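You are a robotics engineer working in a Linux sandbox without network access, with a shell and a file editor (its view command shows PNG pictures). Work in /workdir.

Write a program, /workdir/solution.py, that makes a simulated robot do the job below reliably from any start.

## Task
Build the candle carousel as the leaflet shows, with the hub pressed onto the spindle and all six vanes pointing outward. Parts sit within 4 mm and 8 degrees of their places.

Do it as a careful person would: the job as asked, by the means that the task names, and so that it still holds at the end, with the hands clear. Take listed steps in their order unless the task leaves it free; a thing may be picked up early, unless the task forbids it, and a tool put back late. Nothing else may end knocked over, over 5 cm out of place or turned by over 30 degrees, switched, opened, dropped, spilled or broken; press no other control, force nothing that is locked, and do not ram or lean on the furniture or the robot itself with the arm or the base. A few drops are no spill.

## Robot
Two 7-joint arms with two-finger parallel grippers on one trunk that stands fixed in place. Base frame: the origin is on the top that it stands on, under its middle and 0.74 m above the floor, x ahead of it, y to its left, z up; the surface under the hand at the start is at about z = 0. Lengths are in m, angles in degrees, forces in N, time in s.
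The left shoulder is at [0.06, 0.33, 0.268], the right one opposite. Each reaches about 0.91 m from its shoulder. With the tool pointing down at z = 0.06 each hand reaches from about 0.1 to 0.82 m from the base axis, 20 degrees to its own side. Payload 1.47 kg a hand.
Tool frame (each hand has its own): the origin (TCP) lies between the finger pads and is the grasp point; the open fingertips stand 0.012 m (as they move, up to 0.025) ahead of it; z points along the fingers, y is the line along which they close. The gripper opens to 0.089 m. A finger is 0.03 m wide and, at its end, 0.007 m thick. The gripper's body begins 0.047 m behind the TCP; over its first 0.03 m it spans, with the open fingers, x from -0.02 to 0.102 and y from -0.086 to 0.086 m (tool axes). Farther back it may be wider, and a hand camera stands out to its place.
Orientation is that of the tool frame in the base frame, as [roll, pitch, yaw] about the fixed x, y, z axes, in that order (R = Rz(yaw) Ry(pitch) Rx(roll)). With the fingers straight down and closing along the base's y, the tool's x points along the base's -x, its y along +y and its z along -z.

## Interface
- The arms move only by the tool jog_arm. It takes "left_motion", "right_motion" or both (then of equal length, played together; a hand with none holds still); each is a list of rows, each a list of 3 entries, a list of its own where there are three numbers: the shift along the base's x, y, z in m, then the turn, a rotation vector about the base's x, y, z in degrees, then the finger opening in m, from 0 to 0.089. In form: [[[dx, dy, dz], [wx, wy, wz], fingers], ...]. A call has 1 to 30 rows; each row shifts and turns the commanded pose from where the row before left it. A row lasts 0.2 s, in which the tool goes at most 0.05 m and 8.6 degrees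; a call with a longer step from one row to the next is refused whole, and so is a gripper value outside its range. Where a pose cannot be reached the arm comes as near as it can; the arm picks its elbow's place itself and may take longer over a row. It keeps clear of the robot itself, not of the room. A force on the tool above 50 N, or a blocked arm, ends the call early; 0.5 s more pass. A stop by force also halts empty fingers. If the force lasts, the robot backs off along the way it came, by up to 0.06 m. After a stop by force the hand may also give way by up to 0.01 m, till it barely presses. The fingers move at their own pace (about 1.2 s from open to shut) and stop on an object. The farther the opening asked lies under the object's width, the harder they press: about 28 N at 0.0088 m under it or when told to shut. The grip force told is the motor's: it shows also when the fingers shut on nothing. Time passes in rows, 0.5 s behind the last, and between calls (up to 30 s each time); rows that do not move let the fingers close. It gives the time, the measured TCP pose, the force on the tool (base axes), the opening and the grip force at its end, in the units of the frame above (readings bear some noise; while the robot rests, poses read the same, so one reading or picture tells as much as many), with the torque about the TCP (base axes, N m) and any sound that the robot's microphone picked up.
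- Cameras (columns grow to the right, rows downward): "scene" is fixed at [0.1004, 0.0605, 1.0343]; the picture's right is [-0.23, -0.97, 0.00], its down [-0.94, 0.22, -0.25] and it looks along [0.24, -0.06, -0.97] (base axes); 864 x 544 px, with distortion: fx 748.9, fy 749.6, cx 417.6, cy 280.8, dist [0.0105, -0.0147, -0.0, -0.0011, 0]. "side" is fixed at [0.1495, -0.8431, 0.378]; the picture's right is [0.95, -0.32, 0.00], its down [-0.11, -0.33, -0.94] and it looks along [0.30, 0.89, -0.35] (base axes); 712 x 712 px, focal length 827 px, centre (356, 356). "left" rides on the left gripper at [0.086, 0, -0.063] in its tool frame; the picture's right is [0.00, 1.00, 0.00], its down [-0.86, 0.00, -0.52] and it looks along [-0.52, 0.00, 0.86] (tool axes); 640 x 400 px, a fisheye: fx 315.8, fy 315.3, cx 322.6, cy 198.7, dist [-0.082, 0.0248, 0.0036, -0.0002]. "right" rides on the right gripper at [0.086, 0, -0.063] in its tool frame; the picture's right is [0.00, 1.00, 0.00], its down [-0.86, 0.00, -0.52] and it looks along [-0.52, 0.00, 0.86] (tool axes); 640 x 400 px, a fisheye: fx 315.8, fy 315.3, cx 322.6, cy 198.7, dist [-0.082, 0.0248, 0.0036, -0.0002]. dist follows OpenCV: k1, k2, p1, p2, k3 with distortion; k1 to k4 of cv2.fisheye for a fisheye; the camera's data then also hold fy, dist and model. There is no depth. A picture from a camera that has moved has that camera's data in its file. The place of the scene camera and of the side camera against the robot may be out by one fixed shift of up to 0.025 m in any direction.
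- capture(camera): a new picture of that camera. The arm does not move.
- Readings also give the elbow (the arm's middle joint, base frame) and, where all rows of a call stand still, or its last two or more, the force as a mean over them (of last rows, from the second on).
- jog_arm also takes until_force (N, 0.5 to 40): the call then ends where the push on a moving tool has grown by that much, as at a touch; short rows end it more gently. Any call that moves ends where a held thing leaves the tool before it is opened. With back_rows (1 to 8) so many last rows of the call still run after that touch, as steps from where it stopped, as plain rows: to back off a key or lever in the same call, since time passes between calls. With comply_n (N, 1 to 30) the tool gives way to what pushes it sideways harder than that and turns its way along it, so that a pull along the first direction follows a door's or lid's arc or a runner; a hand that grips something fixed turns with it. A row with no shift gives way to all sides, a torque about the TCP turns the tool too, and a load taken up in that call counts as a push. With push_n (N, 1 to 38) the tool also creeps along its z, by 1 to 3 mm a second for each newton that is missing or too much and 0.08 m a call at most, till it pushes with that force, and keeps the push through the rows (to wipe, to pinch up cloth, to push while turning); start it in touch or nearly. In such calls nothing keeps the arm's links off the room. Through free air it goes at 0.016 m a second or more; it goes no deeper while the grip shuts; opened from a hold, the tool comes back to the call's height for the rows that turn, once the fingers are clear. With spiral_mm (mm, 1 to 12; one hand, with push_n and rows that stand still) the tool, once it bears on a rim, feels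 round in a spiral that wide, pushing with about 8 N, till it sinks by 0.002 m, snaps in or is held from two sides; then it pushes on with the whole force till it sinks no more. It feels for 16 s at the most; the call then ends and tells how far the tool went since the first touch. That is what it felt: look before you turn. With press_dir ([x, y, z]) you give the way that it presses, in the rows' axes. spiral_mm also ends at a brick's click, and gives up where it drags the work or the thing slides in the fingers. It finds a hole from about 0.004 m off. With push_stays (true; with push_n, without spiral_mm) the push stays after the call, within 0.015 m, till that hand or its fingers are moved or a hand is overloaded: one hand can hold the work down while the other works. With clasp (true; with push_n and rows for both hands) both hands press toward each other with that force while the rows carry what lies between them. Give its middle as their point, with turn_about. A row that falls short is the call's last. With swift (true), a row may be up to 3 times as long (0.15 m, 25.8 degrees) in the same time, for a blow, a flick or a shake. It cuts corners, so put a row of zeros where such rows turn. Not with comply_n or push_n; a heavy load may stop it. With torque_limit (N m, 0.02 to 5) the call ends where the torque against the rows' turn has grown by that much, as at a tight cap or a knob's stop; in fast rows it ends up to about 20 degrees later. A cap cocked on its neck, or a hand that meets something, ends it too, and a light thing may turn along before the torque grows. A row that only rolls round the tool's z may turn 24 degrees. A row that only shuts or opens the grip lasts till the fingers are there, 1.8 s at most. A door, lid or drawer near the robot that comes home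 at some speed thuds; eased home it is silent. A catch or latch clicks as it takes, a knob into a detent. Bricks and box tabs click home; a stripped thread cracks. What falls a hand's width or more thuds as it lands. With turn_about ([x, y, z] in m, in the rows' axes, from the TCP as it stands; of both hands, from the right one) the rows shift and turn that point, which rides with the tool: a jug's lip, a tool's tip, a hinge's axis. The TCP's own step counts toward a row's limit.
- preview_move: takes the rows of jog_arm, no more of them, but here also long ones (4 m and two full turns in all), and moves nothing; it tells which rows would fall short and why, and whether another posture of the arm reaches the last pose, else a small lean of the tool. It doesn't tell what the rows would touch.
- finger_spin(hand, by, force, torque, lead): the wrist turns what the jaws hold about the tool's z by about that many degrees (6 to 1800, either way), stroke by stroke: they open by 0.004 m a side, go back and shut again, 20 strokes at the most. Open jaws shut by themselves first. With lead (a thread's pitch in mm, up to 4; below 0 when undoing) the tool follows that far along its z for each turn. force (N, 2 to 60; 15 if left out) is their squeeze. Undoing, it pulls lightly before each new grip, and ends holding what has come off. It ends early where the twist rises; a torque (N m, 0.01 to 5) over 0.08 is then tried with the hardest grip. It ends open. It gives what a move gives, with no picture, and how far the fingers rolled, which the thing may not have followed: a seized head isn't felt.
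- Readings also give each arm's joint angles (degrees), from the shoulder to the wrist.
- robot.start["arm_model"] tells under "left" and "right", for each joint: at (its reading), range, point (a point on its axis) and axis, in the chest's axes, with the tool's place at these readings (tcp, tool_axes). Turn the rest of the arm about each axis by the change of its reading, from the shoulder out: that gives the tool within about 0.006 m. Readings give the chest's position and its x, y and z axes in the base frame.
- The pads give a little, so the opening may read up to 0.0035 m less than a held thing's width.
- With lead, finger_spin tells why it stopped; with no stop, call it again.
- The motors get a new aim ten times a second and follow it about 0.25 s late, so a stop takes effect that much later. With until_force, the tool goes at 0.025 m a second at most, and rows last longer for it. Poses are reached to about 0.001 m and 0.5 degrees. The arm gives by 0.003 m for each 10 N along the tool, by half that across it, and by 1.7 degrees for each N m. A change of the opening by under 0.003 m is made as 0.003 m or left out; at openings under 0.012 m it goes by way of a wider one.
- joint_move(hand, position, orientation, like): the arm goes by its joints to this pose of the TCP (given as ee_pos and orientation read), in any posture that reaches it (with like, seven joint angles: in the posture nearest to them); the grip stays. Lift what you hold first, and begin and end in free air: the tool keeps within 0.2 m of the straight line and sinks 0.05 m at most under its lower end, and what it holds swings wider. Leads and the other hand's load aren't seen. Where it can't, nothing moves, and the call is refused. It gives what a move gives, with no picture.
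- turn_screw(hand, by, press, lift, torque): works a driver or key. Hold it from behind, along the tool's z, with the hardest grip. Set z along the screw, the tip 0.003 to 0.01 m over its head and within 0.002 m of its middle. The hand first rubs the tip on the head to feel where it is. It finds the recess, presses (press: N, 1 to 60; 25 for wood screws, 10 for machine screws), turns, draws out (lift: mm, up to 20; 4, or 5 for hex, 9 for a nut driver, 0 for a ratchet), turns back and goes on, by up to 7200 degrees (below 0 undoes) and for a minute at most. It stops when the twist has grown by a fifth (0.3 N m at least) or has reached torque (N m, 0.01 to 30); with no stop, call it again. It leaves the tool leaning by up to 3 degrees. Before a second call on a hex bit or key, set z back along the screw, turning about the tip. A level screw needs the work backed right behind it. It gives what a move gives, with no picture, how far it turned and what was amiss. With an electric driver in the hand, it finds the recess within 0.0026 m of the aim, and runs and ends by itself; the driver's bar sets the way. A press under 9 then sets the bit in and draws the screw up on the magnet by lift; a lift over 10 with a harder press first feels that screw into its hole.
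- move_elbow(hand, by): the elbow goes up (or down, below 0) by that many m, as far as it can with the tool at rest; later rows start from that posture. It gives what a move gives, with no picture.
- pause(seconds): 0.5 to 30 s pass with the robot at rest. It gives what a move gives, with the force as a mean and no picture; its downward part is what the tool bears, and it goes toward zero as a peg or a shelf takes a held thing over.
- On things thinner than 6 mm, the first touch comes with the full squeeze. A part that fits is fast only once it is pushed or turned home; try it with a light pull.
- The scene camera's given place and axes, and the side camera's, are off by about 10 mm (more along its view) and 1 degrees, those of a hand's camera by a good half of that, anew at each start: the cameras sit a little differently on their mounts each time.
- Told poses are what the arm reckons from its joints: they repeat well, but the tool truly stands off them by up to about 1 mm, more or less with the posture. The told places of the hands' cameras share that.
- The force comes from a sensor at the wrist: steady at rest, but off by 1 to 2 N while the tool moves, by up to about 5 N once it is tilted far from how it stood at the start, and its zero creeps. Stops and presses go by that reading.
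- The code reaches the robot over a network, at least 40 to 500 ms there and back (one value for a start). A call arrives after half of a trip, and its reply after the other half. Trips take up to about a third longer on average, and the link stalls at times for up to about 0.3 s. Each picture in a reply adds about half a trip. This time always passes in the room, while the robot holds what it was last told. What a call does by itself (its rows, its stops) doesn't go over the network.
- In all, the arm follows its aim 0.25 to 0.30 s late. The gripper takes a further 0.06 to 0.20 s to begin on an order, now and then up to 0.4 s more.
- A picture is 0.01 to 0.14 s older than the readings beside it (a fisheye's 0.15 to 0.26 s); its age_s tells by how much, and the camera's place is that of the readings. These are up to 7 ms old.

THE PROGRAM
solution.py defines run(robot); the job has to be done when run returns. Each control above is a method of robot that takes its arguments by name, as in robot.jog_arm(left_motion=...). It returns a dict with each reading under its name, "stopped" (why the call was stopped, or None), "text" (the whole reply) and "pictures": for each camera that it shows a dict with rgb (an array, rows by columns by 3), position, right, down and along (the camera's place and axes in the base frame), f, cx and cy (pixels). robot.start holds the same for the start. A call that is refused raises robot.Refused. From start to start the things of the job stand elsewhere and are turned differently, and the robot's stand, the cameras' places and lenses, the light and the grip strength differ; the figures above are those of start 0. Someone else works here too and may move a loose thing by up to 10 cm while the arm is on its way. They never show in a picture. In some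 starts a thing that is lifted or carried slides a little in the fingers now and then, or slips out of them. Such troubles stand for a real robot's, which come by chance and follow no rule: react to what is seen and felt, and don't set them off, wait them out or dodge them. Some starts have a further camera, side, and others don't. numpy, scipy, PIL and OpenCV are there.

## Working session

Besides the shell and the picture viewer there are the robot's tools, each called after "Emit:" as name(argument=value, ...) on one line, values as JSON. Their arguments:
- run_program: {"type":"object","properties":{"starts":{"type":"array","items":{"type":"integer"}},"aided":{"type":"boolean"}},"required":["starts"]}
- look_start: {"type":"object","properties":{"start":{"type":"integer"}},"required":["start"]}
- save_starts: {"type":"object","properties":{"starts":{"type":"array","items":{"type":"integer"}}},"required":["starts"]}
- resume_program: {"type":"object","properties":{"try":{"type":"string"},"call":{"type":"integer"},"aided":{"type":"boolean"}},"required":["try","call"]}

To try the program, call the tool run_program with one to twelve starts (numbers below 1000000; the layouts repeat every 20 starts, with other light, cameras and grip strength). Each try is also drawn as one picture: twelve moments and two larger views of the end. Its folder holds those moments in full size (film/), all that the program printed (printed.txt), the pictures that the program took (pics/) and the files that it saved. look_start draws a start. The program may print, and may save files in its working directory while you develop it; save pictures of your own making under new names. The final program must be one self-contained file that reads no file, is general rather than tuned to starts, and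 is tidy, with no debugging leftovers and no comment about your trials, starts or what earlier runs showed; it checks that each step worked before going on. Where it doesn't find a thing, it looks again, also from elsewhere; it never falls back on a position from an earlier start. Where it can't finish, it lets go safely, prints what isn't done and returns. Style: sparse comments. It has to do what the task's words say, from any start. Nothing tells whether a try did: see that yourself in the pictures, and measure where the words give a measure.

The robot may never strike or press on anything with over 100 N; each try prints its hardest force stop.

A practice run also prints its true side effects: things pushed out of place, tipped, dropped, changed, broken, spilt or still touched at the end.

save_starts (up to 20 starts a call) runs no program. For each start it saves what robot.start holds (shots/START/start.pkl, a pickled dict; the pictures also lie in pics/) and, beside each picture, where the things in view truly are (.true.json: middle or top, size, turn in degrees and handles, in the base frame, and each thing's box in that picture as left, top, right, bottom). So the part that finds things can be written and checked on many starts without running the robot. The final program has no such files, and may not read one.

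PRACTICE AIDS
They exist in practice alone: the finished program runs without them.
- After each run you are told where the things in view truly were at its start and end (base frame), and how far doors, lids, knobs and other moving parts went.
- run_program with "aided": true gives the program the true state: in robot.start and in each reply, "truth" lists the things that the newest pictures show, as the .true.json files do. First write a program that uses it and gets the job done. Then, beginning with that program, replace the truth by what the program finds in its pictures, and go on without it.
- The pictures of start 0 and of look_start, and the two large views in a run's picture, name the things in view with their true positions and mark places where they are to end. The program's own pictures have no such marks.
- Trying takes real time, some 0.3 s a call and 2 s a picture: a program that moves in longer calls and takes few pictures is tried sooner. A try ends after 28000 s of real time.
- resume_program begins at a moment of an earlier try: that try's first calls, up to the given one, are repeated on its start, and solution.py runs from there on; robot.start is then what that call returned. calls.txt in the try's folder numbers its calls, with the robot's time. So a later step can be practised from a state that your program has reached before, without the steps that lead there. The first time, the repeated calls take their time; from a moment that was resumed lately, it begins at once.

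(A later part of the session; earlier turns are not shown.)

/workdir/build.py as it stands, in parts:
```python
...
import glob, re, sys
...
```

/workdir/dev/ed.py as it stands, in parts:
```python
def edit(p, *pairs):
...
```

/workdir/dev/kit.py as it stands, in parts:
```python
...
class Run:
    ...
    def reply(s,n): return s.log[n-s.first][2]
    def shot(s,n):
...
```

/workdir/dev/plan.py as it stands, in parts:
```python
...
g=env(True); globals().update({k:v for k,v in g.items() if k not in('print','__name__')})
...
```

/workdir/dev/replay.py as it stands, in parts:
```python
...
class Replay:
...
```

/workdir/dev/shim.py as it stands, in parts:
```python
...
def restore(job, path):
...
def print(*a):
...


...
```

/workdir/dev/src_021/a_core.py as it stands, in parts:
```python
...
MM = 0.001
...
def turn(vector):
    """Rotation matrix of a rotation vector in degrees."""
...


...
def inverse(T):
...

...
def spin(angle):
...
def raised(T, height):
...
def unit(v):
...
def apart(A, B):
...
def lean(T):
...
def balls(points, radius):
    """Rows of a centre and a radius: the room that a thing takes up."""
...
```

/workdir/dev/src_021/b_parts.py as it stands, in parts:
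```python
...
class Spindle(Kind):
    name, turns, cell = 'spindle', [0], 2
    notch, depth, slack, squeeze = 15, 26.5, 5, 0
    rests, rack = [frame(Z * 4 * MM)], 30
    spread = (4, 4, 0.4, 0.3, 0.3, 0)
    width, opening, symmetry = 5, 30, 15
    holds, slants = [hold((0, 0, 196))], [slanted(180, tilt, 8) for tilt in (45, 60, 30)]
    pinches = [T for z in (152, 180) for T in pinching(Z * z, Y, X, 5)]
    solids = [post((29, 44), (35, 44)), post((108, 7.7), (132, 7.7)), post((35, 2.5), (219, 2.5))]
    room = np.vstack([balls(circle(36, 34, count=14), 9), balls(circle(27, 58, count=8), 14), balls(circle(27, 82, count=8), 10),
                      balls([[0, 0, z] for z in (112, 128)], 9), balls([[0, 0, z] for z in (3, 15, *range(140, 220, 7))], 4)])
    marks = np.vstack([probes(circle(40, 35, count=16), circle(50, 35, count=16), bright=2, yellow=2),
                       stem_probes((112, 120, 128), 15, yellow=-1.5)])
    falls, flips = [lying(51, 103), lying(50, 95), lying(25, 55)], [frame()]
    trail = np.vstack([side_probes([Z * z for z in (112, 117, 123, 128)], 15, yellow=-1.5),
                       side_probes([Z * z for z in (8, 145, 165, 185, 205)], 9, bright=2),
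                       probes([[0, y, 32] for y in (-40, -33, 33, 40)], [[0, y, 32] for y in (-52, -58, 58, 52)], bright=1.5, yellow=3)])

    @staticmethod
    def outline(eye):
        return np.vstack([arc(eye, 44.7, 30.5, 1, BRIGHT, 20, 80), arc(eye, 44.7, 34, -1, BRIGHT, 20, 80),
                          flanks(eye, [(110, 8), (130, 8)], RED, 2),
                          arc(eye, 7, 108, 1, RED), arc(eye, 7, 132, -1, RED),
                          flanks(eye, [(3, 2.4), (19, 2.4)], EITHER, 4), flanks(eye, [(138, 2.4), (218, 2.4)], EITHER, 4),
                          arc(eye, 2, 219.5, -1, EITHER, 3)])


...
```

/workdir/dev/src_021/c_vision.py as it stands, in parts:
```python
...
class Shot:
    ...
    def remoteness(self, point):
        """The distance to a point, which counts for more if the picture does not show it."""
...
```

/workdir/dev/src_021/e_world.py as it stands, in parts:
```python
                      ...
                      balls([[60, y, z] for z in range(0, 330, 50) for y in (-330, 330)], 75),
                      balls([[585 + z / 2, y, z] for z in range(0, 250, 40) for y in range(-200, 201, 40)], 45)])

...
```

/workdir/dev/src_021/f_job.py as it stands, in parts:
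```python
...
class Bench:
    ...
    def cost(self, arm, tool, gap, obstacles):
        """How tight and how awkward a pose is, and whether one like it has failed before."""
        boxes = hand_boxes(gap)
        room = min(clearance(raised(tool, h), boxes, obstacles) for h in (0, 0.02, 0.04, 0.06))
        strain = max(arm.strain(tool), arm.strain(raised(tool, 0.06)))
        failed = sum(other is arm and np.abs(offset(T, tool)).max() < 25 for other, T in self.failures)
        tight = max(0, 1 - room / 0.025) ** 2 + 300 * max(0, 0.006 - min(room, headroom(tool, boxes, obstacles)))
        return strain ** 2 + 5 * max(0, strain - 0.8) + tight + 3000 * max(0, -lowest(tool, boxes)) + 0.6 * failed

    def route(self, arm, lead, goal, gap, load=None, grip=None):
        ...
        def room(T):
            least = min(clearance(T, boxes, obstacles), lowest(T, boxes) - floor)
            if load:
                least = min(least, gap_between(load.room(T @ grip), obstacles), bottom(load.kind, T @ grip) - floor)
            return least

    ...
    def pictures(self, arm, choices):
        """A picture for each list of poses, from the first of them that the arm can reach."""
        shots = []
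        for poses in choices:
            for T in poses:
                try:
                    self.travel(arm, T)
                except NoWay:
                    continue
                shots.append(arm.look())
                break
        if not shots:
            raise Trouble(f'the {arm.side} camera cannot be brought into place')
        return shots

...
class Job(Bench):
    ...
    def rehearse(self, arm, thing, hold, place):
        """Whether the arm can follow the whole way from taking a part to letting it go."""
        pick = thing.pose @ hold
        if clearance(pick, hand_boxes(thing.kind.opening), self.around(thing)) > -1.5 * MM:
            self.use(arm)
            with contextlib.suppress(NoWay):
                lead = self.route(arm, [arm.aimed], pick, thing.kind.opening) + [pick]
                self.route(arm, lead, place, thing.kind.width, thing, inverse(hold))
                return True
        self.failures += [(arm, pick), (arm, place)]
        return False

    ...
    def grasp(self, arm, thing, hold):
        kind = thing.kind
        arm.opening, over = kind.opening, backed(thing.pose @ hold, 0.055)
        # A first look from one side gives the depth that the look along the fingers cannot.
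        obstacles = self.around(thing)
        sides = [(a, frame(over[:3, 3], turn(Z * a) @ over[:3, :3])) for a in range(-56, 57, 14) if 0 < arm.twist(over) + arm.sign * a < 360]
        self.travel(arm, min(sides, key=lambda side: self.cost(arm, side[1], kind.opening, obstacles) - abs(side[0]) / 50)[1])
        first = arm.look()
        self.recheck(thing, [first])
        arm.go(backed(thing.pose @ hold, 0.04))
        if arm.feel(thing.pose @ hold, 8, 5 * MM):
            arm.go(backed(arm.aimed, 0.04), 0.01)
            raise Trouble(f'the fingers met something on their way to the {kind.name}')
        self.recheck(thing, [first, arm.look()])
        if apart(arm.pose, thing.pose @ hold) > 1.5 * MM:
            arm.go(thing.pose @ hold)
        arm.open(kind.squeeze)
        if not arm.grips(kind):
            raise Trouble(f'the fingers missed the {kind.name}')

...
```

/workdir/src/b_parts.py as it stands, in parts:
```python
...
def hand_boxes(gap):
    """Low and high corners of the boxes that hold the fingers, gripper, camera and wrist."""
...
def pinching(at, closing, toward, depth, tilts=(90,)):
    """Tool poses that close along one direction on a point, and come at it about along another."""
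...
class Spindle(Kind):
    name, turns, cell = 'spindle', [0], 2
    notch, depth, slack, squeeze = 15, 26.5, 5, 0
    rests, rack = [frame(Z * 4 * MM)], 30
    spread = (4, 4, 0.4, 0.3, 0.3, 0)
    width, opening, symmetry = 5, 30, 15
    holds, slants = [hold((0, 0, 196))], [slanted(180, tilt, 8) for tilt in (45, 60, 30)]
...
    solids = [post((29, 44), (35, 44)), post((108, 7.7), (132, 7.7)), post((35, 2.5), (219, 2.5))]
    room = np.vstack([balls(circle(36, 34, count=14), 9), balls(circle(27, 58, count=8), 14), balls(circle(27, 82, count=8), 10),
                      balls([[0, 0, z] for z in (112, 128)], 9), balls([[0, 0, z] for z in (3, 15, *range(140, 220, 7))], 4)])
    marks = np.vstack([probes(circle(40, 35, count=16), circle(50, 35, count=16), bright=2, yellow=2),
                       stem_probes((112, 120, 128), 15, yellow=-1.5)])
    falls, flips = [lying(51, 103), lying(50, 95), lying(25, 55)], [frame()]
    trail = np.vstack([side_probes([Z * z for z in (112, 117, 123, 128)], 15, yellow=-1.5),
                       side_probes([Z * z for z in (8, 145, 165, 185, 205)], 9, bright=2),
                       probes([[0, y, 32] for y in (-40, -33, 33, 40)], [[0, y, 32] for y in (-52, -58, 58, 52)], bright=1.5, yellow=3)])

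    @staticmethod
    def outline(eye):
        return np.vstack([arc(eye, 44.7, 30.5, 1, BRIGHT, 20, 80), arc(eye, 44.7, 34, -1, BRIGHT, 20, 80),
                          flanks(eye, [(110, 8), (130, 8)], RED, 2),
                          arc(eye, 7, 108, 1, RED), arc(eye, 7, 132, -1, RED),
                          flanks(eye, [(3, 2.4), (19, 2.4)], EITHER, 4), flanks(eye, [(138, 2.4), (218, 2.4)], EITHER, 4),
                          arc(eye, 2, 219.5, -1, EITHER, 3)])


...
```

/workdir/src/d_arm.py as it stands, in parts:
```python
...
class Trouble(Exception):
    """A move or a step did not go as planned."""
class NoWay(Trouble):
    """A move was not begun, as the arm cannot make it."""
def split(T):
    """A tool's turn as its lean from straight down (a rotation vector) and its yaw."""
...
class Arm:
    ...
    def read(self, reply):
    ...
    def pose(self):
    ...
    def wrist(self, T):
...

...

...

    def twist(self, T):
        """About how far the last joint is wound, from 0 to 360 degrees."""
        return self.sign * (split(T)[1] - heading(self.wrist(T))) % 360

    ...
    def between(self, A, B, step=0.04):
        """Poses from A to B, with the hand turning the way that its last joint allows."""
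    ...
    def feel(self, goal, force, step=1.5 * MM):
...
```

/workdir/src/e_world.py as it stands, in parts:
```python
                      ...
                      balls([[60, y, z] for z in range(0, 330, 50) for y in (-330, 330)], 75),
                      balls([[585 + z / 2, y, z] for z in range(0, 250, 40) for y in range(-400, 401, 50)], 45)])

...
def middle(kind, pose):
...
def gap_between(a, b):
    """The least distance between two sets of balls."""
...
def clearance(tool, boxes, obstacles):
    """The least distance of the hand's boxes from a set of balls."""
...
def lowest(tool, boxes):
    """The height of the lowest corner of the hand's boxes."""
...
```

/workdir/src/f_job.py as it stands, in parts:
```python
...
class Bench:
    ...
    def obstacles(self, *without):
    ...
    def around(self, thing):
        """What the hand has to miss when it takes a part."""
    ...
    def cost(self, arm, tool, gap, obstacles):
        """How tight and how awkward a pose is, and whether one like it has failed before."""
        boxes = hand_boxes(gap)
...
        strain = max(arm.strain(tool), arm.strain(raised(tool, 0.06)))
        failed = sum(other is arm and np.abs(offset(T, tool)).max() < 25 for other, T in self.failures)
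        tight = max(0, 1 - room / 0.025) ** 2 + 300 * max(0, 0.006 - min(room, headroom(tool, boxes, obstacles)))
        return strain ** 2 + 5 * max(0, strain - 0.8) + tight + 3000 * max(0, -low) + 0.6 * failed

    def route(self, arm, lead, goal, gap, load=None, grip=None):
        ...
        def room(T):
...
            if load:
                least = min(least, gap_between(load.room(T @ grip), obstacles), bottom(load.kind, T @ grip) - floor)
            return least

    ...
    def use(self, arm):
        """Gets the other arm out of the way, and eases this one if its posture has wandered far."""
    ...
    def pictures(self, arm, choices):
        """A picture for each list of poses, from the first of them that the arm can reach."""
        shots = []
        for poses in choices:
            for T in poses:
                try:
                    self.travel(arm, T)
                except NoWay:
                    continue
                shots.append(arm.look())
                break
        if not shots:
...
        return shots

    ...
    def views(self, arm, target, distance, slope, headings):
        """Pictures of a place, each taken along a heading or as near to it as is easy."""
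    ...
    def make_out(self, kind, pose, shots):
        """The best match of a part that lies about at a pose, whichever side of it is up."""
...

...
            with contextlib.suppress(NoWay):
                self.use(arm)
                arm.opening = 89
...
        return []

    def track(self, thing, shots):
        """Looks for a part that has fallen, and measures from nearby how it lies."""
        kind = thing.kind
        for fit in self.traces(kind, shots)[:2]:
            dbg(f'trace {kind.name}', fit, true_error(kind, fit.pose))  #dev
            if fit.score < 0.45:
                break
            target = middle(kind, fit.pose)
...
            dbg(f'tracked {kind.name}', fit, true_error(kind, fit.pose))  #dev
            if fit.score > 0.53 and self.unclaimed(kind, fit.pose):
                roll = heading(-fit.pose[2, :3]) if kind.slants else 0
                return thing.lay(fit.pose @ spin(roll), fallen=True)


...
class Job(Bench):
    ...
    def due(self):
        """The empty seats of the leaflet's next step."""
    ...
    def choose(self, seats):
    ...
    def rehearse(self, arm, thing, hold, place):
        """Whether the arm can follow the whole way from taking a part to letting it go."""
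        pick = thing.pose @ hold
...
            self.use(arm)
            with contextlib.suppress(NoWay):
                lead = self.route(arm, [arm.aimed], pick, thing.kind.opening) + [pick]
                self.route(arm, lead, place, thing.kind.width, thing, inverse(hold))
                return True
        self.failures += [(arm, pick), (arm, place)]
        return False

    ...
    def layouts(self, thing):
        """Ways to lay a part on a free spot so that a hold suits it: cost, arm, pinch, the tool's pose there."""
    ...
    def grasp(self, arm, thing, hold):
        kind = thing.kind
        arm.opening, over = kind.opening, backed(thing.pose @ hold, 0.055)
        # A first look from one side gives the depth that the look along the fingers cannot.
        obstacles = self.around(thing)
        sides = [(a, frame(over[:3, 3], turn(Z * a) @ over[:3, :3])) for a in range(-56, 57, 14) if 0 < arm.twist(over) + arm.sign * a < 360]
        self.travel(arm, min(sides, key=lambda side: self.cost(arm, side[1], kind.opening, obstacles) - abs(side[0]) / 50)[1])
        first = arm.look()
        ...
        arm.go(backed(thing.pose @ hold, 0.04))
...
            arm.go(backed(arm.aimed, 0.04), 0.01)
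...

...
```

View /workdir/runs/021_start146/film.png

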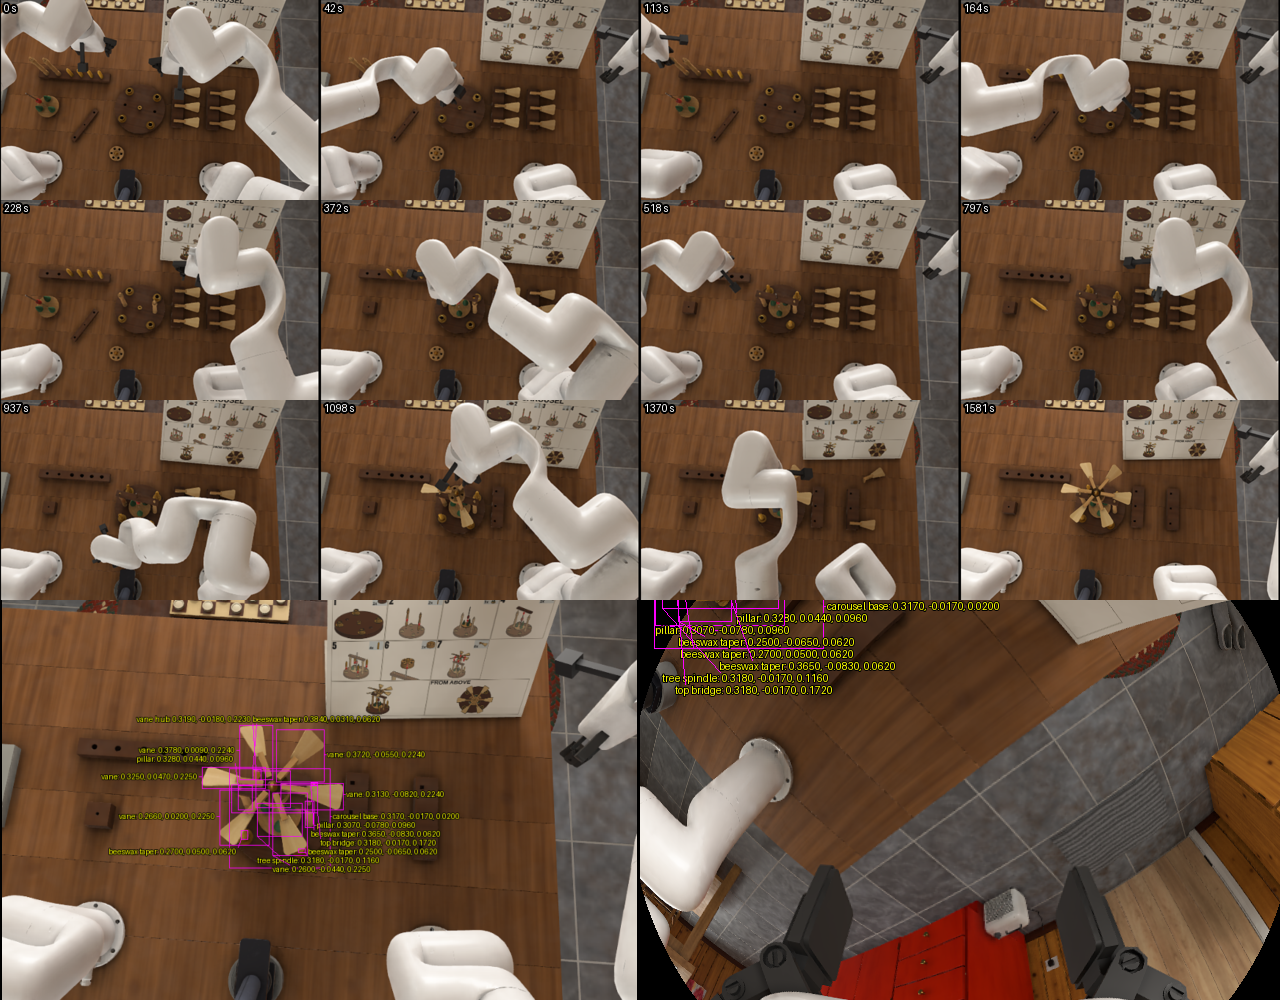

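```bash
cd /workdir/dev; cat > /tmp/e1.py <<'E'
from ed import *
edit('src/d_arm.py',
 ('''    def twist(self, T):''', '''    def links(self, T):
        """Balls about the wrist joint, which lies beside the tool's axis, and about the lower forearm."""
        ahead = unit(self.wrist(T) * [1, 1, 0])
        joint = self.shoulder + self.wrist(T) + 0.076 * unit(np.cross(np.cross(Z, ahead), T[:3, 2]))
        return np.array([[*joint + (Z - ahead) * step, radius] for step, radius in ((0, 0.068), (0.05, 0.055), (0.1, 0.055))])

    def room(self, T, boxes, obstacles):
        """How near the hand and the forearm come to the obstacles. The arm itself keeps its links off the robot."""
        return min(clearance(T, boxes, obstacles), gap_between(self.links(T), obstacles[obstacles[:, 0] > 0.1]))

    def twist(self, T):'''))
edit('src/e_world.py', ("for y in range(-200, 201, 40)], 45)", "for y in range(-400, 401, 50)], 45)"))
edit('src/f_job.py',
 ("""        room = min(clearance(raised(tool, h), boxes, obstacles) for h in (0, 0.02, 0.04, 0.06))
""", """        room = min(arm.room(tool, boxes, obstacles), *(clearance(raised(tool, h), boxes, obstacles) for h in (0.02, 0.04)))
        low = min(lowest(tool, boxes), arm.links(tool)[0, 2] - 0.1)
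"""),
 ("3000 * max(0, -lowest(tool, boxes))", "3000 * max(0, -low)"),
 ("least = min(clearance(T, boxes, obstacles), lowest(T, boxes) - floor)", "least = min(arm.room(T, boxes, obstacles), lowest(T, boxes) - floor)"),
 ("if clearance(pick, hand_boxes(thing.kind.opening), self.around(thing)) > -1.5 * MM:", "if arm.room(pick, hand_boxes(thing.kind.opening), self.around(thing)) > -1.5 * MM:"),
 ("raise Trouble(f'the {arm.side} camera cannot be brought into place')", "raise NoWay(f'the {arm.side} camera cannot be brought into place')"),
 ("""            target = middle(kind, fit.pose)
            arm = min(self.arms, key=lambda arm: abs(np.linalg.norm(target - arm.shoulder) - 0.45))
            self.use(arm)
            arm.opening = 89
            close = self.views(arm, target, 0.22, 25, (60, 180, 300)) + shots
            fit = self.make_out(kind, fit.pose, sorted(close, key=lambda shot: shot.remoteness(target))[:3])
""", """            target = middle(kind, fit.pose)
            fit = self.make_out(kind, fit.pose, sorted(self.close_ups(target) + shots, key=lambda shot: shot.remoteness(target))[:3])
"""),
 ("""    def track(self, thing, shots):""", """    def close_ups(self, target):
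        for arm in sorted(self.arms, key=lambda arm: abs(np.linalg.norm(target - arm.shoulder) - 0.45)):
            with contextlib.suppress(NoWay):
                self.use(arm)
                arm.opening = 89
                return self.views(arm, target, 0.22, 25, (60, 180, 300))
        return []

    def track(self, thing, shots):"""),
 ("        if arm.feel(thing.pose @ hold, 8, 5 * MM):", "        if arm.feel(thing.pose @ hold, 8, 5 * MM) and apart(arm.pose, thing.pose @ hold) > 3 * MM:"))
edit('src/b_parts.py',
 ("    pinches = [T for z in (152, 180) for T in pinching(Z * z, Y, X, 5)]\n",
  "    pinches = [spin(roll) @ T for z, tilts in ((152, (90, 70)), (180, (90, 60)), (6, (90, 110, 130)))\n"
  "               for T in pinching(Z * z, Y, X, 5, tilts) for roll in (0, -30, 30)]\n"))
E
PYTHONPATH=. python3 /tmp/e1.py; cat > t27.py <<'E'
"""Plan from a saved state: python3 t27.py run [state]"""
from plan import *
import time
g['dbg']=lambda *a:None
for run in sys.argv[1:]:
    run,_,n=run.partition(':'); st=sorted((int(f.split('_')[-1][:-4]),f) for f in glob.glob(f'/workdir/runs/{run}/state_*.pkl')); st=[s for s in st if not n or s[0]<=int(n)][-1]
    job=Job(Replay(run)); restore(job,st[1])
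    for a in job.arms: a.reading=a.aim=a.home; a.reaches=lambda keys: True
    job.use=lambda arm: None
    t0=time.time(); cost,thing,seat,arm,h,turned=job.choose(job.due()); K=thing.kind
    print(run,st[0],K.name,f'direct {arm.side} {cost:.1f} pick {job.cost(arm,thing.pose@h,K.opening,job.around(thing)):.1f} tilt {np.linalg.norm(split(thing.pose@h)[0]):.0f} {time.time()-t0:.0f}s',end=' | ')
    for _ in range(2):
        cost,arm,pinch,place=min(job.layouts(thing),key=lambda w:w[0]); P=place@inverse(pinch); ok=job.rehearse(arm,thing,pinch,place)
        print(f'lay {arm.side} {cost:.1f} pinch {[i for i,p in enumerate(K.pinches) if p is pinch]} tilt {np.linalg.norm(split(thing.pose@pinch)[0]):.0f}->{np.linalg.norm(split(place)[0]):.0f} lean {lean(P):.0f}',np.round(middle(K,P)[:2],2),ok,f'{time.time()-t0:.0f}s')
        if ok: break
E
python3 t27.py 021_start148 021_start150 021_start146:412 021_start146:704 & python3 plan.py 0 1 3 6 13 17 18 > /tmp/a.txt; wait; cat /tmp/a.txt
```

```text
021_start148 674 spindle direct right 6.9 pick 6.3 tilt 53 1s | lay right 0.6 pinch [32] tilt 32->30 lean 103 [ 0.48 -0.44] True 3s
021_start150 670 spindle direct right 6.8 pick 6.3 tilt 60 1s | lay right 0.4 pinch [24] tilt 8->13 lean 103 [ 0.48 -0.36] True 3s
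021_start146 410 taper direct right 0.7 pick 0.0 tilt 45 1s | lay right 0.0 pinch [2] tilt 20->20 lean 90 [0.24 0.16] True 3s
021_start146 704 vane direct right 1075.7 pick 1074.1 tilt 170 0s | lay right 4.7 pinch [17] tilt 70->42 lean 79 [ 0.4  -0.44] True 3s
0 pL0:17/101 pL0:58/87 sL0:84/36 bR0:71/6 tR10:11/12 tL10:11/12 tL10:11/12 tL10:38/12 hL0:36/-4 vR22:6/22 vR12:12/19!0.8 vR2:9/4 vR2:30/4 vR2:30/4 vR22:76/4!1.0
1 pL0:17/101 pL0:75/52 sL0:84/31 bR0:26/6 tR10:11/12 tL10:11/12 tL10:11/12 tL10:31/12 hR0:30/-4 vR22:9/22 vL12:16/19!0.9 vR12:18/19 vR2:30/4 vR2:78/4 vR22:76/4!1.0
3 pL0:17/101 pL0:75/52 sL0:77/36 bR0:28/6 tR10:11/12 tL10:11/12 tL10:11/12 tL10:48/12 hL0:15/-4 vR22:23/22 vL12:21/19!0.9 vR12:29/19 vR2:30/4 vR2:78/4 vR22:76/4!1.0
6 pL0:17/101 pL0:58/87 sL0:84/36 bR0:61/6 tR10:11/12 tL10:11/12 tL10:11/12 tL10:82/12 hL0:23/-4 vR22:14/22 vL22:17/22!0.9 vR12:18/19 vR2:30/4 vR2:78/4 vR22:76/4!1.0
13 pL0:17/101 pL0:75/52 sL0:78/38 bR0:47/6 tR10:11/12 tL10:11/12 tL10:11/12 tL10:48/12 hL0:32/-4 vR22:8/22 vR12:16/19!0.8 vR2:30/4 vR2:78/4 vL22:33/4!0.9 vR22:76/4!1.0
17 pL0:17/101 pL0:56/28 sL0:78/38 bR0:48/6 tR10:11/12 tL10:11/12 tL10:11/12 tL10:76/12 hL0:16/-4 vR22:27/22 vR12:26/19!0.8 vR2:11/4 vR2:30/4 vR2:78/4 vR22:76/4!1.0
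18 pL0:17/101 pL0:62/55 sL0:78/36 bR0:18/6 tR10:11/12 tL10:11/12 tL10:11/12 tL10:78/12 hR0:33/-4 vR22:13/22 vL12:14/19!0.9 vR12:28/19 vR2:30/4 vR2:78/4 vR22:76/4!1.0
```

```bash
cd /workdir/dev; python3 - <<'E'
from plan import *
from scipy.spatial.transform import Rotation as Ro
R=Run(g,'021_start146'); job=Job(Replay('021_start146'))
for st,n in ((410,420),(704,708)):
    restore(job,f'/workdir/runs/021_start146/state_{st}.pkl'); a=job.arms[1]; a.read(R.reply(n)); ob=job.obstacles()
    print(np.round(a.links(a.reading)*1000)[0],gap_between(a.links(a.reading),ob[ob[:,0]>.1]))
E
cd ..; python3 build.py DROP=syv STOP=12; rm -rf dev/src_022; cp -r src dev/src_022
```

```text
[202.  23. 159.  68.] 0.0402815745356413
[ 605. -511.  250.   68.] 0.032432970840361994
1917 lines
```

```bash
cd /workdir/dev; cat > /tmp/e1.py <<'E'
from ed import *
between('src/d_arm.py','    def links(self, T):','    def room(self, T','''    def links(self, T):
        """Balls about the wrist joint, which swings with the elbow beside the tool's axis, and about the lower forearm."""
        ahead = unit(self.wrist(T) * [1, 1, 0])
        beside = 76 * unit(np.cross(np.cross(Z, ahead), T[:3, 2]))
        points = [turn(T[:3, 2] * a) @ beside for a in (0, -55, 55)] + [beside + (Z - ahead) * step for step in (50, 100)]
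        return balls(points + (self.shoulder + self.wrist(T)) / MM, 65)

''')
edit('src/e_world.py', ("for y in range(-400, 401, 50)], 45)", "for y in range(-560, 561, 56)], 45)"))
E
PYTHONPATH=. python3 /tmp/e1.py; sed -n '/def links/,/def twist/p' ../src/d_arm.py | head -14; python3 - <<'E'
from plan import *
R=Run(g,'021_start146'); job=Job(Replay('021_start146'))
for st,n in ((410,420),(704,708)):
    restore(job,f'/workdir/runs/021_start146/state_{st}.pkl'); a=job.arms[1]; a.read(R.reply(n)); ob=job.obstacles()
    print(np.round(a.links(a.reading)*1000)[0],gap_between(a.links(a.reading),ob[ob[:,0]>.1]))
E
python3 plan.py 0 1 3 & python3 plan.py 6 13 17 > /tmp/a.txt; wait; cat /tmp/a.txt
```

```text
    def links(self, T):
        """Balls about the wrist joint, which swings with the elbow beside the tool's axis, and about the lower forearm."""
        ahead = unit(self.wrist(T) * [1, 1, 0])
        beside = 76 * unit(np.cross(np.cross(Z, ahead), T[:3, 2]))
        points = [turn(T[:3, 2] * a) @ beside for a in (0, -55, 55)] + [beside + (Z - ahead) * step for step in (50, 100)]
        return balls(points + (self.shoulder + self.wrist(T)) / MM, 65)

    def room(self, T, boxes, obstacles):
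        """How near the hand and the forearm come to the obstacles. The arm itself keeps its links off the robot."""
        return min(clearance(T, boxes, obstacles), gap_between(self.links(T), obstacles[obstacles[:, 0] > 0.1]))

    def twist(self, T):
[202.  23. 159.  65.] -0.018825229449963447
[ 605. -511.  250.   65.] -0.06452076945140874
0 pL0:17/101 pL0:58/87 sL0:84/36 bR0:71/6 tR10:11/12 tL10:11/12 tL10:11/12 tL10:38/12 hL0:36/-4 vR22:6/22 vR12:12/19!0.8 vR2:9/4 vR2:30/4 vR2:30/4 vR22:76/4!1.0
1 pL0:17/101 pL0:75/52 sL0:84/31 bR0:26/6 tR10:11/12 tL10:11/12 tL10:11/12 tL10:31/12 hR0:30/-4 vR22:9/22 vL12:16/19!0.9 vR12:18/19 vR2:30/4 vR2:78/4 vR22:76/4!1.0
3 pL0:17/101 pL0:75/52 sL0:77/36 bR0:28/6 tR10:11/12 tL10:11/12 tL10:11/12 tL10:48/12 hL0:15/-4 vR22:23/22 vL12:21/19!0.9 vR12:29/19 vR2:30/4 vR2:78/4 vR22:76/4!1.0
6 pL0:17/101 pL0:58/87 sL0:84/36 bR0:61/6 tR10:11/12 tL10:11/12 tL10:11/12 tL10:81/12 hL0:23/-4 vR22:14/22 vL22:17/22!0.9 vR12:18/19 vR2:30/4 vR2:78/4 vR22:76/4!1.0
13 pL0:17/101 pL0:75/52 sL0:78/38 bR0:47/6 tR10:11/12 tL10:11/12 tL10:11/12 tL10:48/12 hL0:32/-4 vR22:8/22 vR12:16/19!0.8 vR2:30/4 vR2:78/4 vL22:33/4!0.9 vR22:76/4!1.0
17 pL0:17/101 pL0:56/28 sL0:78/38 bR0:48/6 tR10:11/12 tL10:11/12 tL10:11/12 tL10:81/12 hL0:16/-4 vR22:27/22 vR12:26/19!0.8 vR2:11/4 vR2:30/4 vR2:78/4 vR22:76/4!1.0
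```

```bash
cd /workdir; python3 build.py DROP=syv STOP=12; rm -rf dev/src_022; cp -r src dev/src_022
```

```text
1918 lines
```

Emit:
run_program(starts=[148,151,152,153,154,155], aided=true)

```text
start 148: the program ran to its end; ended at 1463 s after 909 calls; force stops 0; side effects: none; picture: runs/022_start148/film.png
truly, at the start (base frame, m): carousel base middle [0.351, -0.008, 0.02], turned -82.0 degrees; pillar middle [0.44, 0.385, 0.094], turned -90.0 degrees; pillar middle [0.44, 0.335, 0.094], turned -90.0 degrees; beeswax taper middle [0.44, 0.28, 0.044], turned -90.0 degrees; beeswax taper middle [0.44, 0.238, 0.044], turned -90.0 degrees; beeswax taper middle [0.44, 0.196, 0.044], turned -90.0 degrees; beeswax taper middle [0.44, 0.154, 0.044], turned -90.0 degrees; tree spindle middle [0.295, 0.35, 0.114], turned -90.0 degrees; top bridge middle [0.324, 0.256, 0.006], turned 17.0 degrees; vane middle [0.273, -0.206, 0.026], turned -90.0 degrees; vane middle [0.335, -0.206, 0.026], turned -90.0 degrees; vane middle [0.397, -0.206, 0.026], turned -90.0 degrees; vane middle [0.273, -0.348, 0.026], turned -90.0 degrees; vane middle [0.335, -0.348, 0.026], turned -90.0 degrees; vane middle [0.397, -0.348, 0.026], turned -90.0 degrees; vane hub middle [0.258, 0.153, 0.021], turned -86.0 degrees
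truly, at the end (base frame, m): carousel base middle [0.351, -0.008, 0.02], turned -82.0 degrees; pillar middle [0.342, 0.053, 0.096], turned -142.0 degrees; pillar middle [0.36, -0.07, 0.096], turned -142.0 degrees; beeswax taper middle [0.44, 0.28, 0.044], turned -90.0 degrees; beeswax taper middle [0.44, 0.238, 0.044], turned -90.0 degrees; beeswax taper middle [0.44, 0.196, 0.044], turned -90.0 degrees; beeswax taper middle [0.44, 0.154, 0.044], turned -90.0 degrees; tree spindle middle [0.427, -0.42, 0.026], turned -37.0 degrees; top bridge middle [0.324, 0.256, 0.006], turned 17.0 degrees; vane middle [0.273, -0.206, 0.026], turned -90.0 degrees; vane middle [0.335, -0.206, 0.026], turned -90.0 degrees; vane middle [0.397, -0.206, 0.026], turned -90.0 degrees; vane middle [0.273, -0.348, 0.026], turned -90.0 degrees; vane middle [0.335, -0.348, 0.026], turned -90.0 degrees; vane middle [0.397, -0.348, 0.026], turned -90.0 degrees; vane hub middle [0.258, 0.153, 0.021], turned -86.0 degrees
Setback: DEV DROP spindle
Setback: stopped in row 7 (right hand): the held thing left the tool; the commanded pose is now the measured one
Setback: no hand could bring the spindle to its place as it lay
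Setback: no hand could bring the spindle to its place as it lay
Setback: a spindle is not in sight
Setback: a spindle is not in sight
Setback: a spindle is not in sight
Setback: a spindle is not in sight
Setback: a spindle is not in sight
Setback: a spindle is not in sight
Setback: a spindle is not in sight
Setback: a spindle is not in sight
RuntimeError: dev stop
calls 909 pics 227 wall 1641 cpu 355

start 151: the program ran to its end; ended at 1292 s after 858 calls; force stops 0; side effects: none; picture: runs/022_start151/film.png
truly, at the start (base frame, m): carousel base middle [0.298, -0.017, 0.02], turned -89.0 degrees; pillar middle [0.44, 0.385, 0.094], turned -90.0 degrees; pillar middle [0.44, 0.335, 0.094], turned -90.0 degrees; beeswax taper middle [0.44, 0.28, 0.044], turned -90.0 degrees; beeswax taper middle [0.44, 0.238, 0.044], turned -90.0 degrees; beeswax taper middle [0.44, 0.196, 0.044], turned -90.0 degrees; beeswax taper middle [0.44, 0.154, 0.044], turned -90.0 degrees; tree spindle middle [0.295, 0.35, 0.114], turned -90.0 degrees; top bridge middle [0.282, 0.245, 0.006], turned 2.0 degrees; vane middle [0.273, -0.206, 0.026], turned -90.0 degrees; vane middle [0.335, -0.206, 0.026], turned -90.0 degrees; vane middle [0.397, -0.206, 0.026], turned -90.0 degrees; vane middle [0.273, -0.348, 0.026], turned -90.0 degrees; vane middle [0.335, -0.348, 0.026], turned -90.0 degrees; vane middle [0.397, -0.348, 0.026], turned -90.0 degrees; vane hub middle [0.14, 0.038, 0.021], turned -95.0 degrees
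truly, at the end (base frame, m): carousel base middle [0.298, -0.017, 0.02], turned -89.0 degrees; pillar middle [0.297, 0.045, 0.096], turned -149.0 degrees; pillar middle [0.3, -0.079, 0.096], turned -149.0 degrees; beeswax taper middle [0.44, 0.28, 0.044], turned -90.0 degrees; beeswax taper middle [0.44, 0.238, 0.044], turned -90.0 degrees; beeswax taper middle [0.44, 0.196, 0.044], turned -90.0 degrees; beeswax taper middle [0.44, 0.154, 0.044], turned -90.0 degrees; tree spindle middle [0.469, -0.406, 0.026], turned -153.0 degrees; top bridge middle [0.282, 0.245, 0.006], turned 2.0 degrees; vane middle [0.273, -0.206, 0.026], turned -90.0 degrees; vane middle [0.335, -0.206, 0.026], turned -90.0 degrees; vane middle [0.397, -0.206, 0.026], turned -90.0 degrees; vane middle [0.273, -0.348, 0.026], turned -90.0 degrees; vane middle [0.335, -0.348, 0.026], turned -90.0 degrees; vane middle [0.397, -0.348, 0.026], turned -90.0 degrees; vane hub middle [0.14, 0.038, 0.021], turned -95.0 degrees
Setback: DEV DROP spindle
Setback: no hand could bring the spindle to its place as it lay
Setback: the fingers met something on their way to the spindle
Setback: the fingers met something on their way to the spindle
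Setback: the fingers met something on their way to the spindle
Setback: the fingers met something on their way to the spindle
Setback: the fingers met something on their way to the spindle
Setback: the spindle is not where it was
Setback: no hand could bring the spindle to its place as it lay
Setback: no hand could bring the spindle to its place as it lay
Setback: the fingers met something on their way to the spindle
Setback: the fingers met something on their way to the spindle
RuntimeError: dev stop
calls 858 pics 185 wall 1359 cpu 183

start 152: the program ran to its end; ended at 1237 s after 775 calls; force stops 0; side effects: spin spindle is still touched; picture: runs/022_start152/film.png
truly, at the start (base frame, m): carousel base middle [0.304, -0.016, 0.02], turned -78.0 degrees; pillar middle [0.44, 0.385, 0.094], turned -90.0 degrees; pillar middle [0.44, 0.335, 0.094], turned -90.0 degrees; beeswax taper middle [0.44, 0.28, 0.044], turned -90.0 degrees; beeswax taper middle [0.44, 0.238, 0.044], turned -90.0 degrees; beeswax taper middle [0.44, 0.196, 0.044], turned -90.0 degrees; beeswax taper middle [0.44, 0.154, 0.044], turned -90.0 degrees; tree spindle middle [0.295, 0.35, 0.114], turned -90.0 degrees; top bridge middle [0.304, 0.257, 0.006], turned -14.0 degrees; vane middle [0.273, -0.206, 0.026], turned -90.0 degrees; vane middle [0.335, -0.206, 0.026], turned -90.0 degrees; vane middle [0.397, -0.206, 0.026], turned -90.0 degrees; vane middle [0.273, -0.348, 0.026], turned -90.0 degrees; vane middle [0.335, -0.348, 0.026], turned -90.0 degrees; vane middle [0.397, -0.348, 0.026], turned -90.0 degrees; vane hub middle [0.263, 0.15, 0.021], turned -91.0 degrees
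truly, at the end (base frame, m): carousel base middle [0.304, -0.016, 0.02], turned -78.0 degrees; pillar middle [0.316, -0.076, 0.096], turned -153.0 degrees; pillar middle [0.292, 0.045, 0.096], turned -138.0 degrees; beeswax taper middle [0.44, 0.28, 0.044], turned -90.0 degrees; beeswax taper middle [0.44, 0.238, 0.044], turned -90.0 degrees; beeswax taper middle [0.44, 0.196, 0.044], turned -90.0 degrees; beeswax taper middle [0.44, 0.154, 0.044], turned -90.0 degrees; tree spindle middle [0.482, -0.358, 0.053], turned 156.0 degrees; top bridge middle [0.304, 0.257, 0.006], turned -14.0 degrees; vane middle [0.273, -0.206, 0.026], turned -90.0 degrees; vane middle [0.335, -0.206, 0.026], turned -90.0 degrees; vane middle [0.397, -0.206, 0.026], turned -90.0 degrees; vane middle [0.273, -0.348, 0.026], turned -90.0 degrees; vane middle [0.335, -0.348, 0.026], turned -90.0 degrees; vane middle [0.397, -0.348, 0.026], turned -90.0 degrees; vane hub middle [0.263, 0.15, 0.021], turned -91.0 degrees
Setback: DEV DROP spindle
Setback: the fingers met something on their way to the spindle
Setback: the fingers met something on their way to the spindle
Setback: the fingers met something on their way to the spindle
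Setback: the fingers met something on their way to the spindle
Setback: the fingers met something on their way to the spindle
Setback: no hand could bring the spindle to its place as it lay
Setback: a spindle is not in sight
Setback: a spindle is not in sight
Setback: a spindle is not in sight
Setback: a spindle is not in sight
Setback: row 23 steps farther than a row can; nothing moved
RuntimeError: dev stop
calls 774 pics 214 wall 1257 cpu 205

start 153: the program ran to its end; ended at 1606 s after 1135 calls; force stops 0; side effects: spin pillar is still touched; picture: runs/022_start153/film.png
truly, at the start (base frame, m): carousel base middle [0.347, -0.023, 0.02], turned -88.0 degrees; pillar middle [0.44, 0.385, 0.094], turned -90.0 degrees; pillar middle [0.44, 0.335, 0.094], turned -90.0 degrees; beeswax taper middle [0.44, 0.28, 0.044], turned -90.0 degrees; beeswax taper middle [0.44, 0.238, 0.044], turned -90.0 degrees; beeswax taper middle [0.44, 0.196, 0.044], turned -90.0 degrees; beeswax taper middle [0.44, 0.154, 0.044], turned -90.0 degrees; tree spindle middle [0.295, 0.35, 0.114], turned -90.0 degrees; top bridge middle [0.309, 0.16, 0.006], turned 2.0 degrees; vane middle [0.273, -0.206, 0.026], turned -90.0 degrees; vane middle [0.335, -0.206, 0.026], turned -90.0 degrees; vane middle [0.397, -0.206, 0.026], turned -90.0 degrees; vane middle [0.273, -0.348, 0.026], turned -90.0 degrees; vane middle [0.335, -0.348, 0.026], turned -90.0 degrees; vane middle [0.397, -0.348, 0.026], turned -90.0 degrees; vane hub middle [0.178, 0.074, 0.021], turned -65.0 degrees
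truly, at the end (base frame, m): carousel base middle [0.348, -0.024, 0.02], turned -88.0 degrees; pillar middle [0.409, -0.021, 0.114], turned -163.0 degrees; pillar middle [0.35, -0.085, 0.096], turned -149.0 degrees; beeswax taper middle [0.44, 0.28, 0.044], turned -90.0 degrees; beeswax taper middle [0.44, 0.238, 0.044], turned -90.0 degrees; beeswax taper middle [0.44, 0.196, 0.044], turned -90.0 degrees; beeswax taper middle [0.44, 0.154, 0.044], turned -90.0 degrees; tree spindle middle [0.316, 0.438, 0.026], turned 2.0 degrees; top bridge middle [0.309, 0.159, 0.006], turned 2.0 degrees; vane middle [0.273, -0.206, 0.026], turned -90.0 degrees; vane middle [0.335, -0.206, 0.026], turned -90.0 degrees; vane middle [0.397, -0.206, 0.026], turned -90.0 degrees; vane middle [0.273, -0.348, 0.026], turned -90.0 degrees; vane middle [0.335, -0.348, 0.026], turned -90.0 degrees; vane middle [0.397, -0.348, 0.026], turned -90.0 degrees; vane hub middle [0.178, 0.074, 0.021], turned -65.0 degrees
Setback: DEV DROP spindle
Setback: a spindle is not in sight
Setback: no hand could bring the spindle to its place as it lay
Setback: the base is not where it was
Setback: the pillar did not go in
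Setback: the pillar did not go in
Setback: the pillar did not go in
Setback: the pillar did not go in
Setback: the pillar did not go in
Setback: the pillar did not go in
Setback: the pillar did not go in
Setback: the pillar did not go in
RuntimeError: dev stop
calls 1135 pics 269 wall 1825 cpu 205

start 154: the program ran to its end; ended at 960 s after 461 calls; force stops 0; side effects: none; picture: runs/022_start154/film.png
truly, at the start (base frame, m): carousel base middle [0.336, -0.018, 0.02], turned -89.0 degrees; pillar middle [0.44, 0.385, 0.094], turned -90.0 degrees; pillar middle [0.44, 0.335, 0.094], turned -90.0 degrees; beeswax taper middle [0.44, 0.28, 0.044], turned -90.0 degrees; beeswax taper middle [0.44, 0.238, 0.044], turned -90.0 degrees; beeswax taper middle [0.44, 0.196, 0.044], turned -90.0 degrees; beeswax taper middle [0.44, 0.154, 0.044], turned -90.0 degrees; tree spindle middle [0.295, 0.35, 0.114], turned -90.0 degrees; top bridge middle [0.312, 0.181, 0.006], turned 26.0 degrees; vane middle [0.273, -0.206, 0.026], turned -90.0 degrees; vane middle [0.335, -0.206, 0.026], turned -90.0 degrees; vane middle [0.397, -0.206, 0.026], turned -90.0 degrees; vane middle [0.273, -0.348, 0.026], turned -90.0 degrees; vane middle [0.335, -0.348, 0.026], turned -90.0 degrees; vane middle [0.397, -0.348, 0.026], turned -90.0 degrees; vane hub middle [0.189, 0.133, 0.021], turned -95.0 degrees
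truly, at the end (base frame, m): carousel base middle [0.336, -0.016, 0.02], turned -88.0 degrees; pillar middle [0.384, 0.119, 0.022], turned 155.0 degrees; pillar middle [0.434, -0.203, 0.009], turned 0.0 degrees; beeswax taper middle [0.44, 0.28, 0.044], turned -90.0 degrees; beeswax taper middle [0.44, 0.238, 0.044], turned -90.0 degrees; beeswax taper middle [0.44, 0.196, 0.044], turned -90.0 degrees; beeswax taper middle [0.44, 0.154, 0.044], turned -90.0 degrees; tree spindle middle [0.32, 0.105, 0.086], turned -112.0 degrees; top bridge middle [0.311, 0.182, 0.006], turned 26.0 degrees; vane middle [0.273, -0.206, 0.026], turned -90.0 degrees; vane middle [0.335, -0.206, 0.026], turned -90.0 degrees; vane middle [0.397, -0.206, 0.026], turned -90.0 degrees; vane middle [0.273, -0.348, 0.026], turned -90.0 degrees; vane middle [0.335, -0.348, 0.026], turned -90.0 degrees; vane middle [0.397, -0.348, 0.026], turned -90.0 degrees; vane hub middle [0.189, 0.133, 0.021], turned -95.0 degrees
Setback: DEV DROP spindle
Setback: no hand could bring the pillar to its place as it lay
Setback: no hand could bring the pillar to its place as it lay
Setback: no hand could bring the pillar to its place as it lay
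Setback: no hand could bring the pillar to its place as it lay
Setback: no hand could bring the pillar to its place as it lay
Setback: no hand could bring the pillar to its place as it lay
Setback: no hand could bring the pillar to its place as it lay
Setback: no hand could bring the pillar to its place as it lay
Setback: no hand could bring the pillar to its place as it lay
Setback: no hand could bring the pillar to its place as it lay
Setback: no hand could bring the pillar to its place as it lay
RuntimeError: dev stop
calls 461 pics 130 wall 1087 cpu 266

start 155: the program ran to its end; ended at 1064 s after 682 calls; force stops 0; side effects: spin spindle is still touched; picture: runs/022_start155/film.png
truly, at the start (base frame, m): carousel base middle [0.36, -0.018, 0.02], turned -95.0 degrees; pillar middle [0.44, 0.385, 0.094], turned -90.0 degrees; pillar middle [0.44, 0.335, 0.094], turned -90.0 degrees; beeswax taper middle [0.44, 0.28, 0.044], turned -90.0 degrees; beeswax taper middle [0.44, 0.238, 0.044], turned -90.0 degrees; beeswax taper middle [0.44, 0.196, 0.044], turned -90.0 degrees; beeswax taper middle [0.44, 0.154, 0.044], turned -90.0 degrees; tree spindle middle [0.295, 0.35, 0.114], turned -90.0 degrees; top bridge middle [0.234, 0.223, 0.006], turned -18.0 degrees; vane middle [0.273, -0.206, 0.026], turned -90.0 degrees; vane middle [0.335, -0.206, 0.026], turned -90.0 degrees; vane middle [0.397, -0.206, 0.026], turned -90.0 degrees; vane middle [0.273, -0.348, 0.026], turned -90.0 degrees; vane middle [0.335, -0.348, 0.026], turned -90.0 degrees; vane middle [0.397, -0.348, 0.026], turned -90.0 degrees; vane hub middle [0.189, 0.105, 0.021], turned -125.0 degrees
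truly, at the end (base frame, m): carousel base middle [0.36, -0.018, 0.02], turned -95.0 degrees; pillar middle [0.366, 0.044, 0.096], turned -143.0 degrees; pillar middle [0.355, -0.08, 0.096], turned -140.0 degrees; beeswax taper middle [0.44, 0.28, 0.044], turned -90.0 degrees; beeswax taper middle [0.44, 0.238, 0.044], turned -90.0 degrees; beeswax taper middle [0.44, 0.196, 0.044], turned -90.0 degrees; beeswax taper middle [0.44, 0.154, 0.044], turned -90.0 degrees; tree spindle middle [0.368, -0.02, 0.296], turned -146.0 degrees; top bridge middle [0.234, 0.223, 0.006], turned -18.0 degrees; vane middle [0.273, -0.206, 0.026], turned -90.0 degrees; vane middle [0.335, -0.206, 0.026], turned -90.0 degrees; vane middle [0.397, -0.206, 0.026], turned -90.0 degrees; vane middle [0.273, -0.348, 0.026], turned -90.0 degrees; vane middle [0.335, -0.348, 0.026], turned -90.0 degrees; vane middle [0.397, -0.348, 0.026], turned -90.0 degrees; vane hub middle [0.189, 0.105, 0.021], turned -125.0 degrees
Setback: DEV DROP spindle
Setback: no hand could bring the spindle to its place as it lay
Setback: the left arm has no free way
Setback: no hand could bring the spindle to its place as it lay
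Setback: the fingers met something on their way to the spindle
Setback: the fingers met something on their way to the spindle
Setback: the fingers met something on their way to the spindle
Setback: row 20 steps farther than a row can; nothing moved
Setback: the fingers met something on their way to the spindle
Setback: the base is not where it was
Setback: row 5 steps farther than a row can; nothing moved
Setback: row 5 steps farther than a row can; nothing moved
RuntimeError: dev stop
calls 679 pics 160 wall 1089 cpu 131
```

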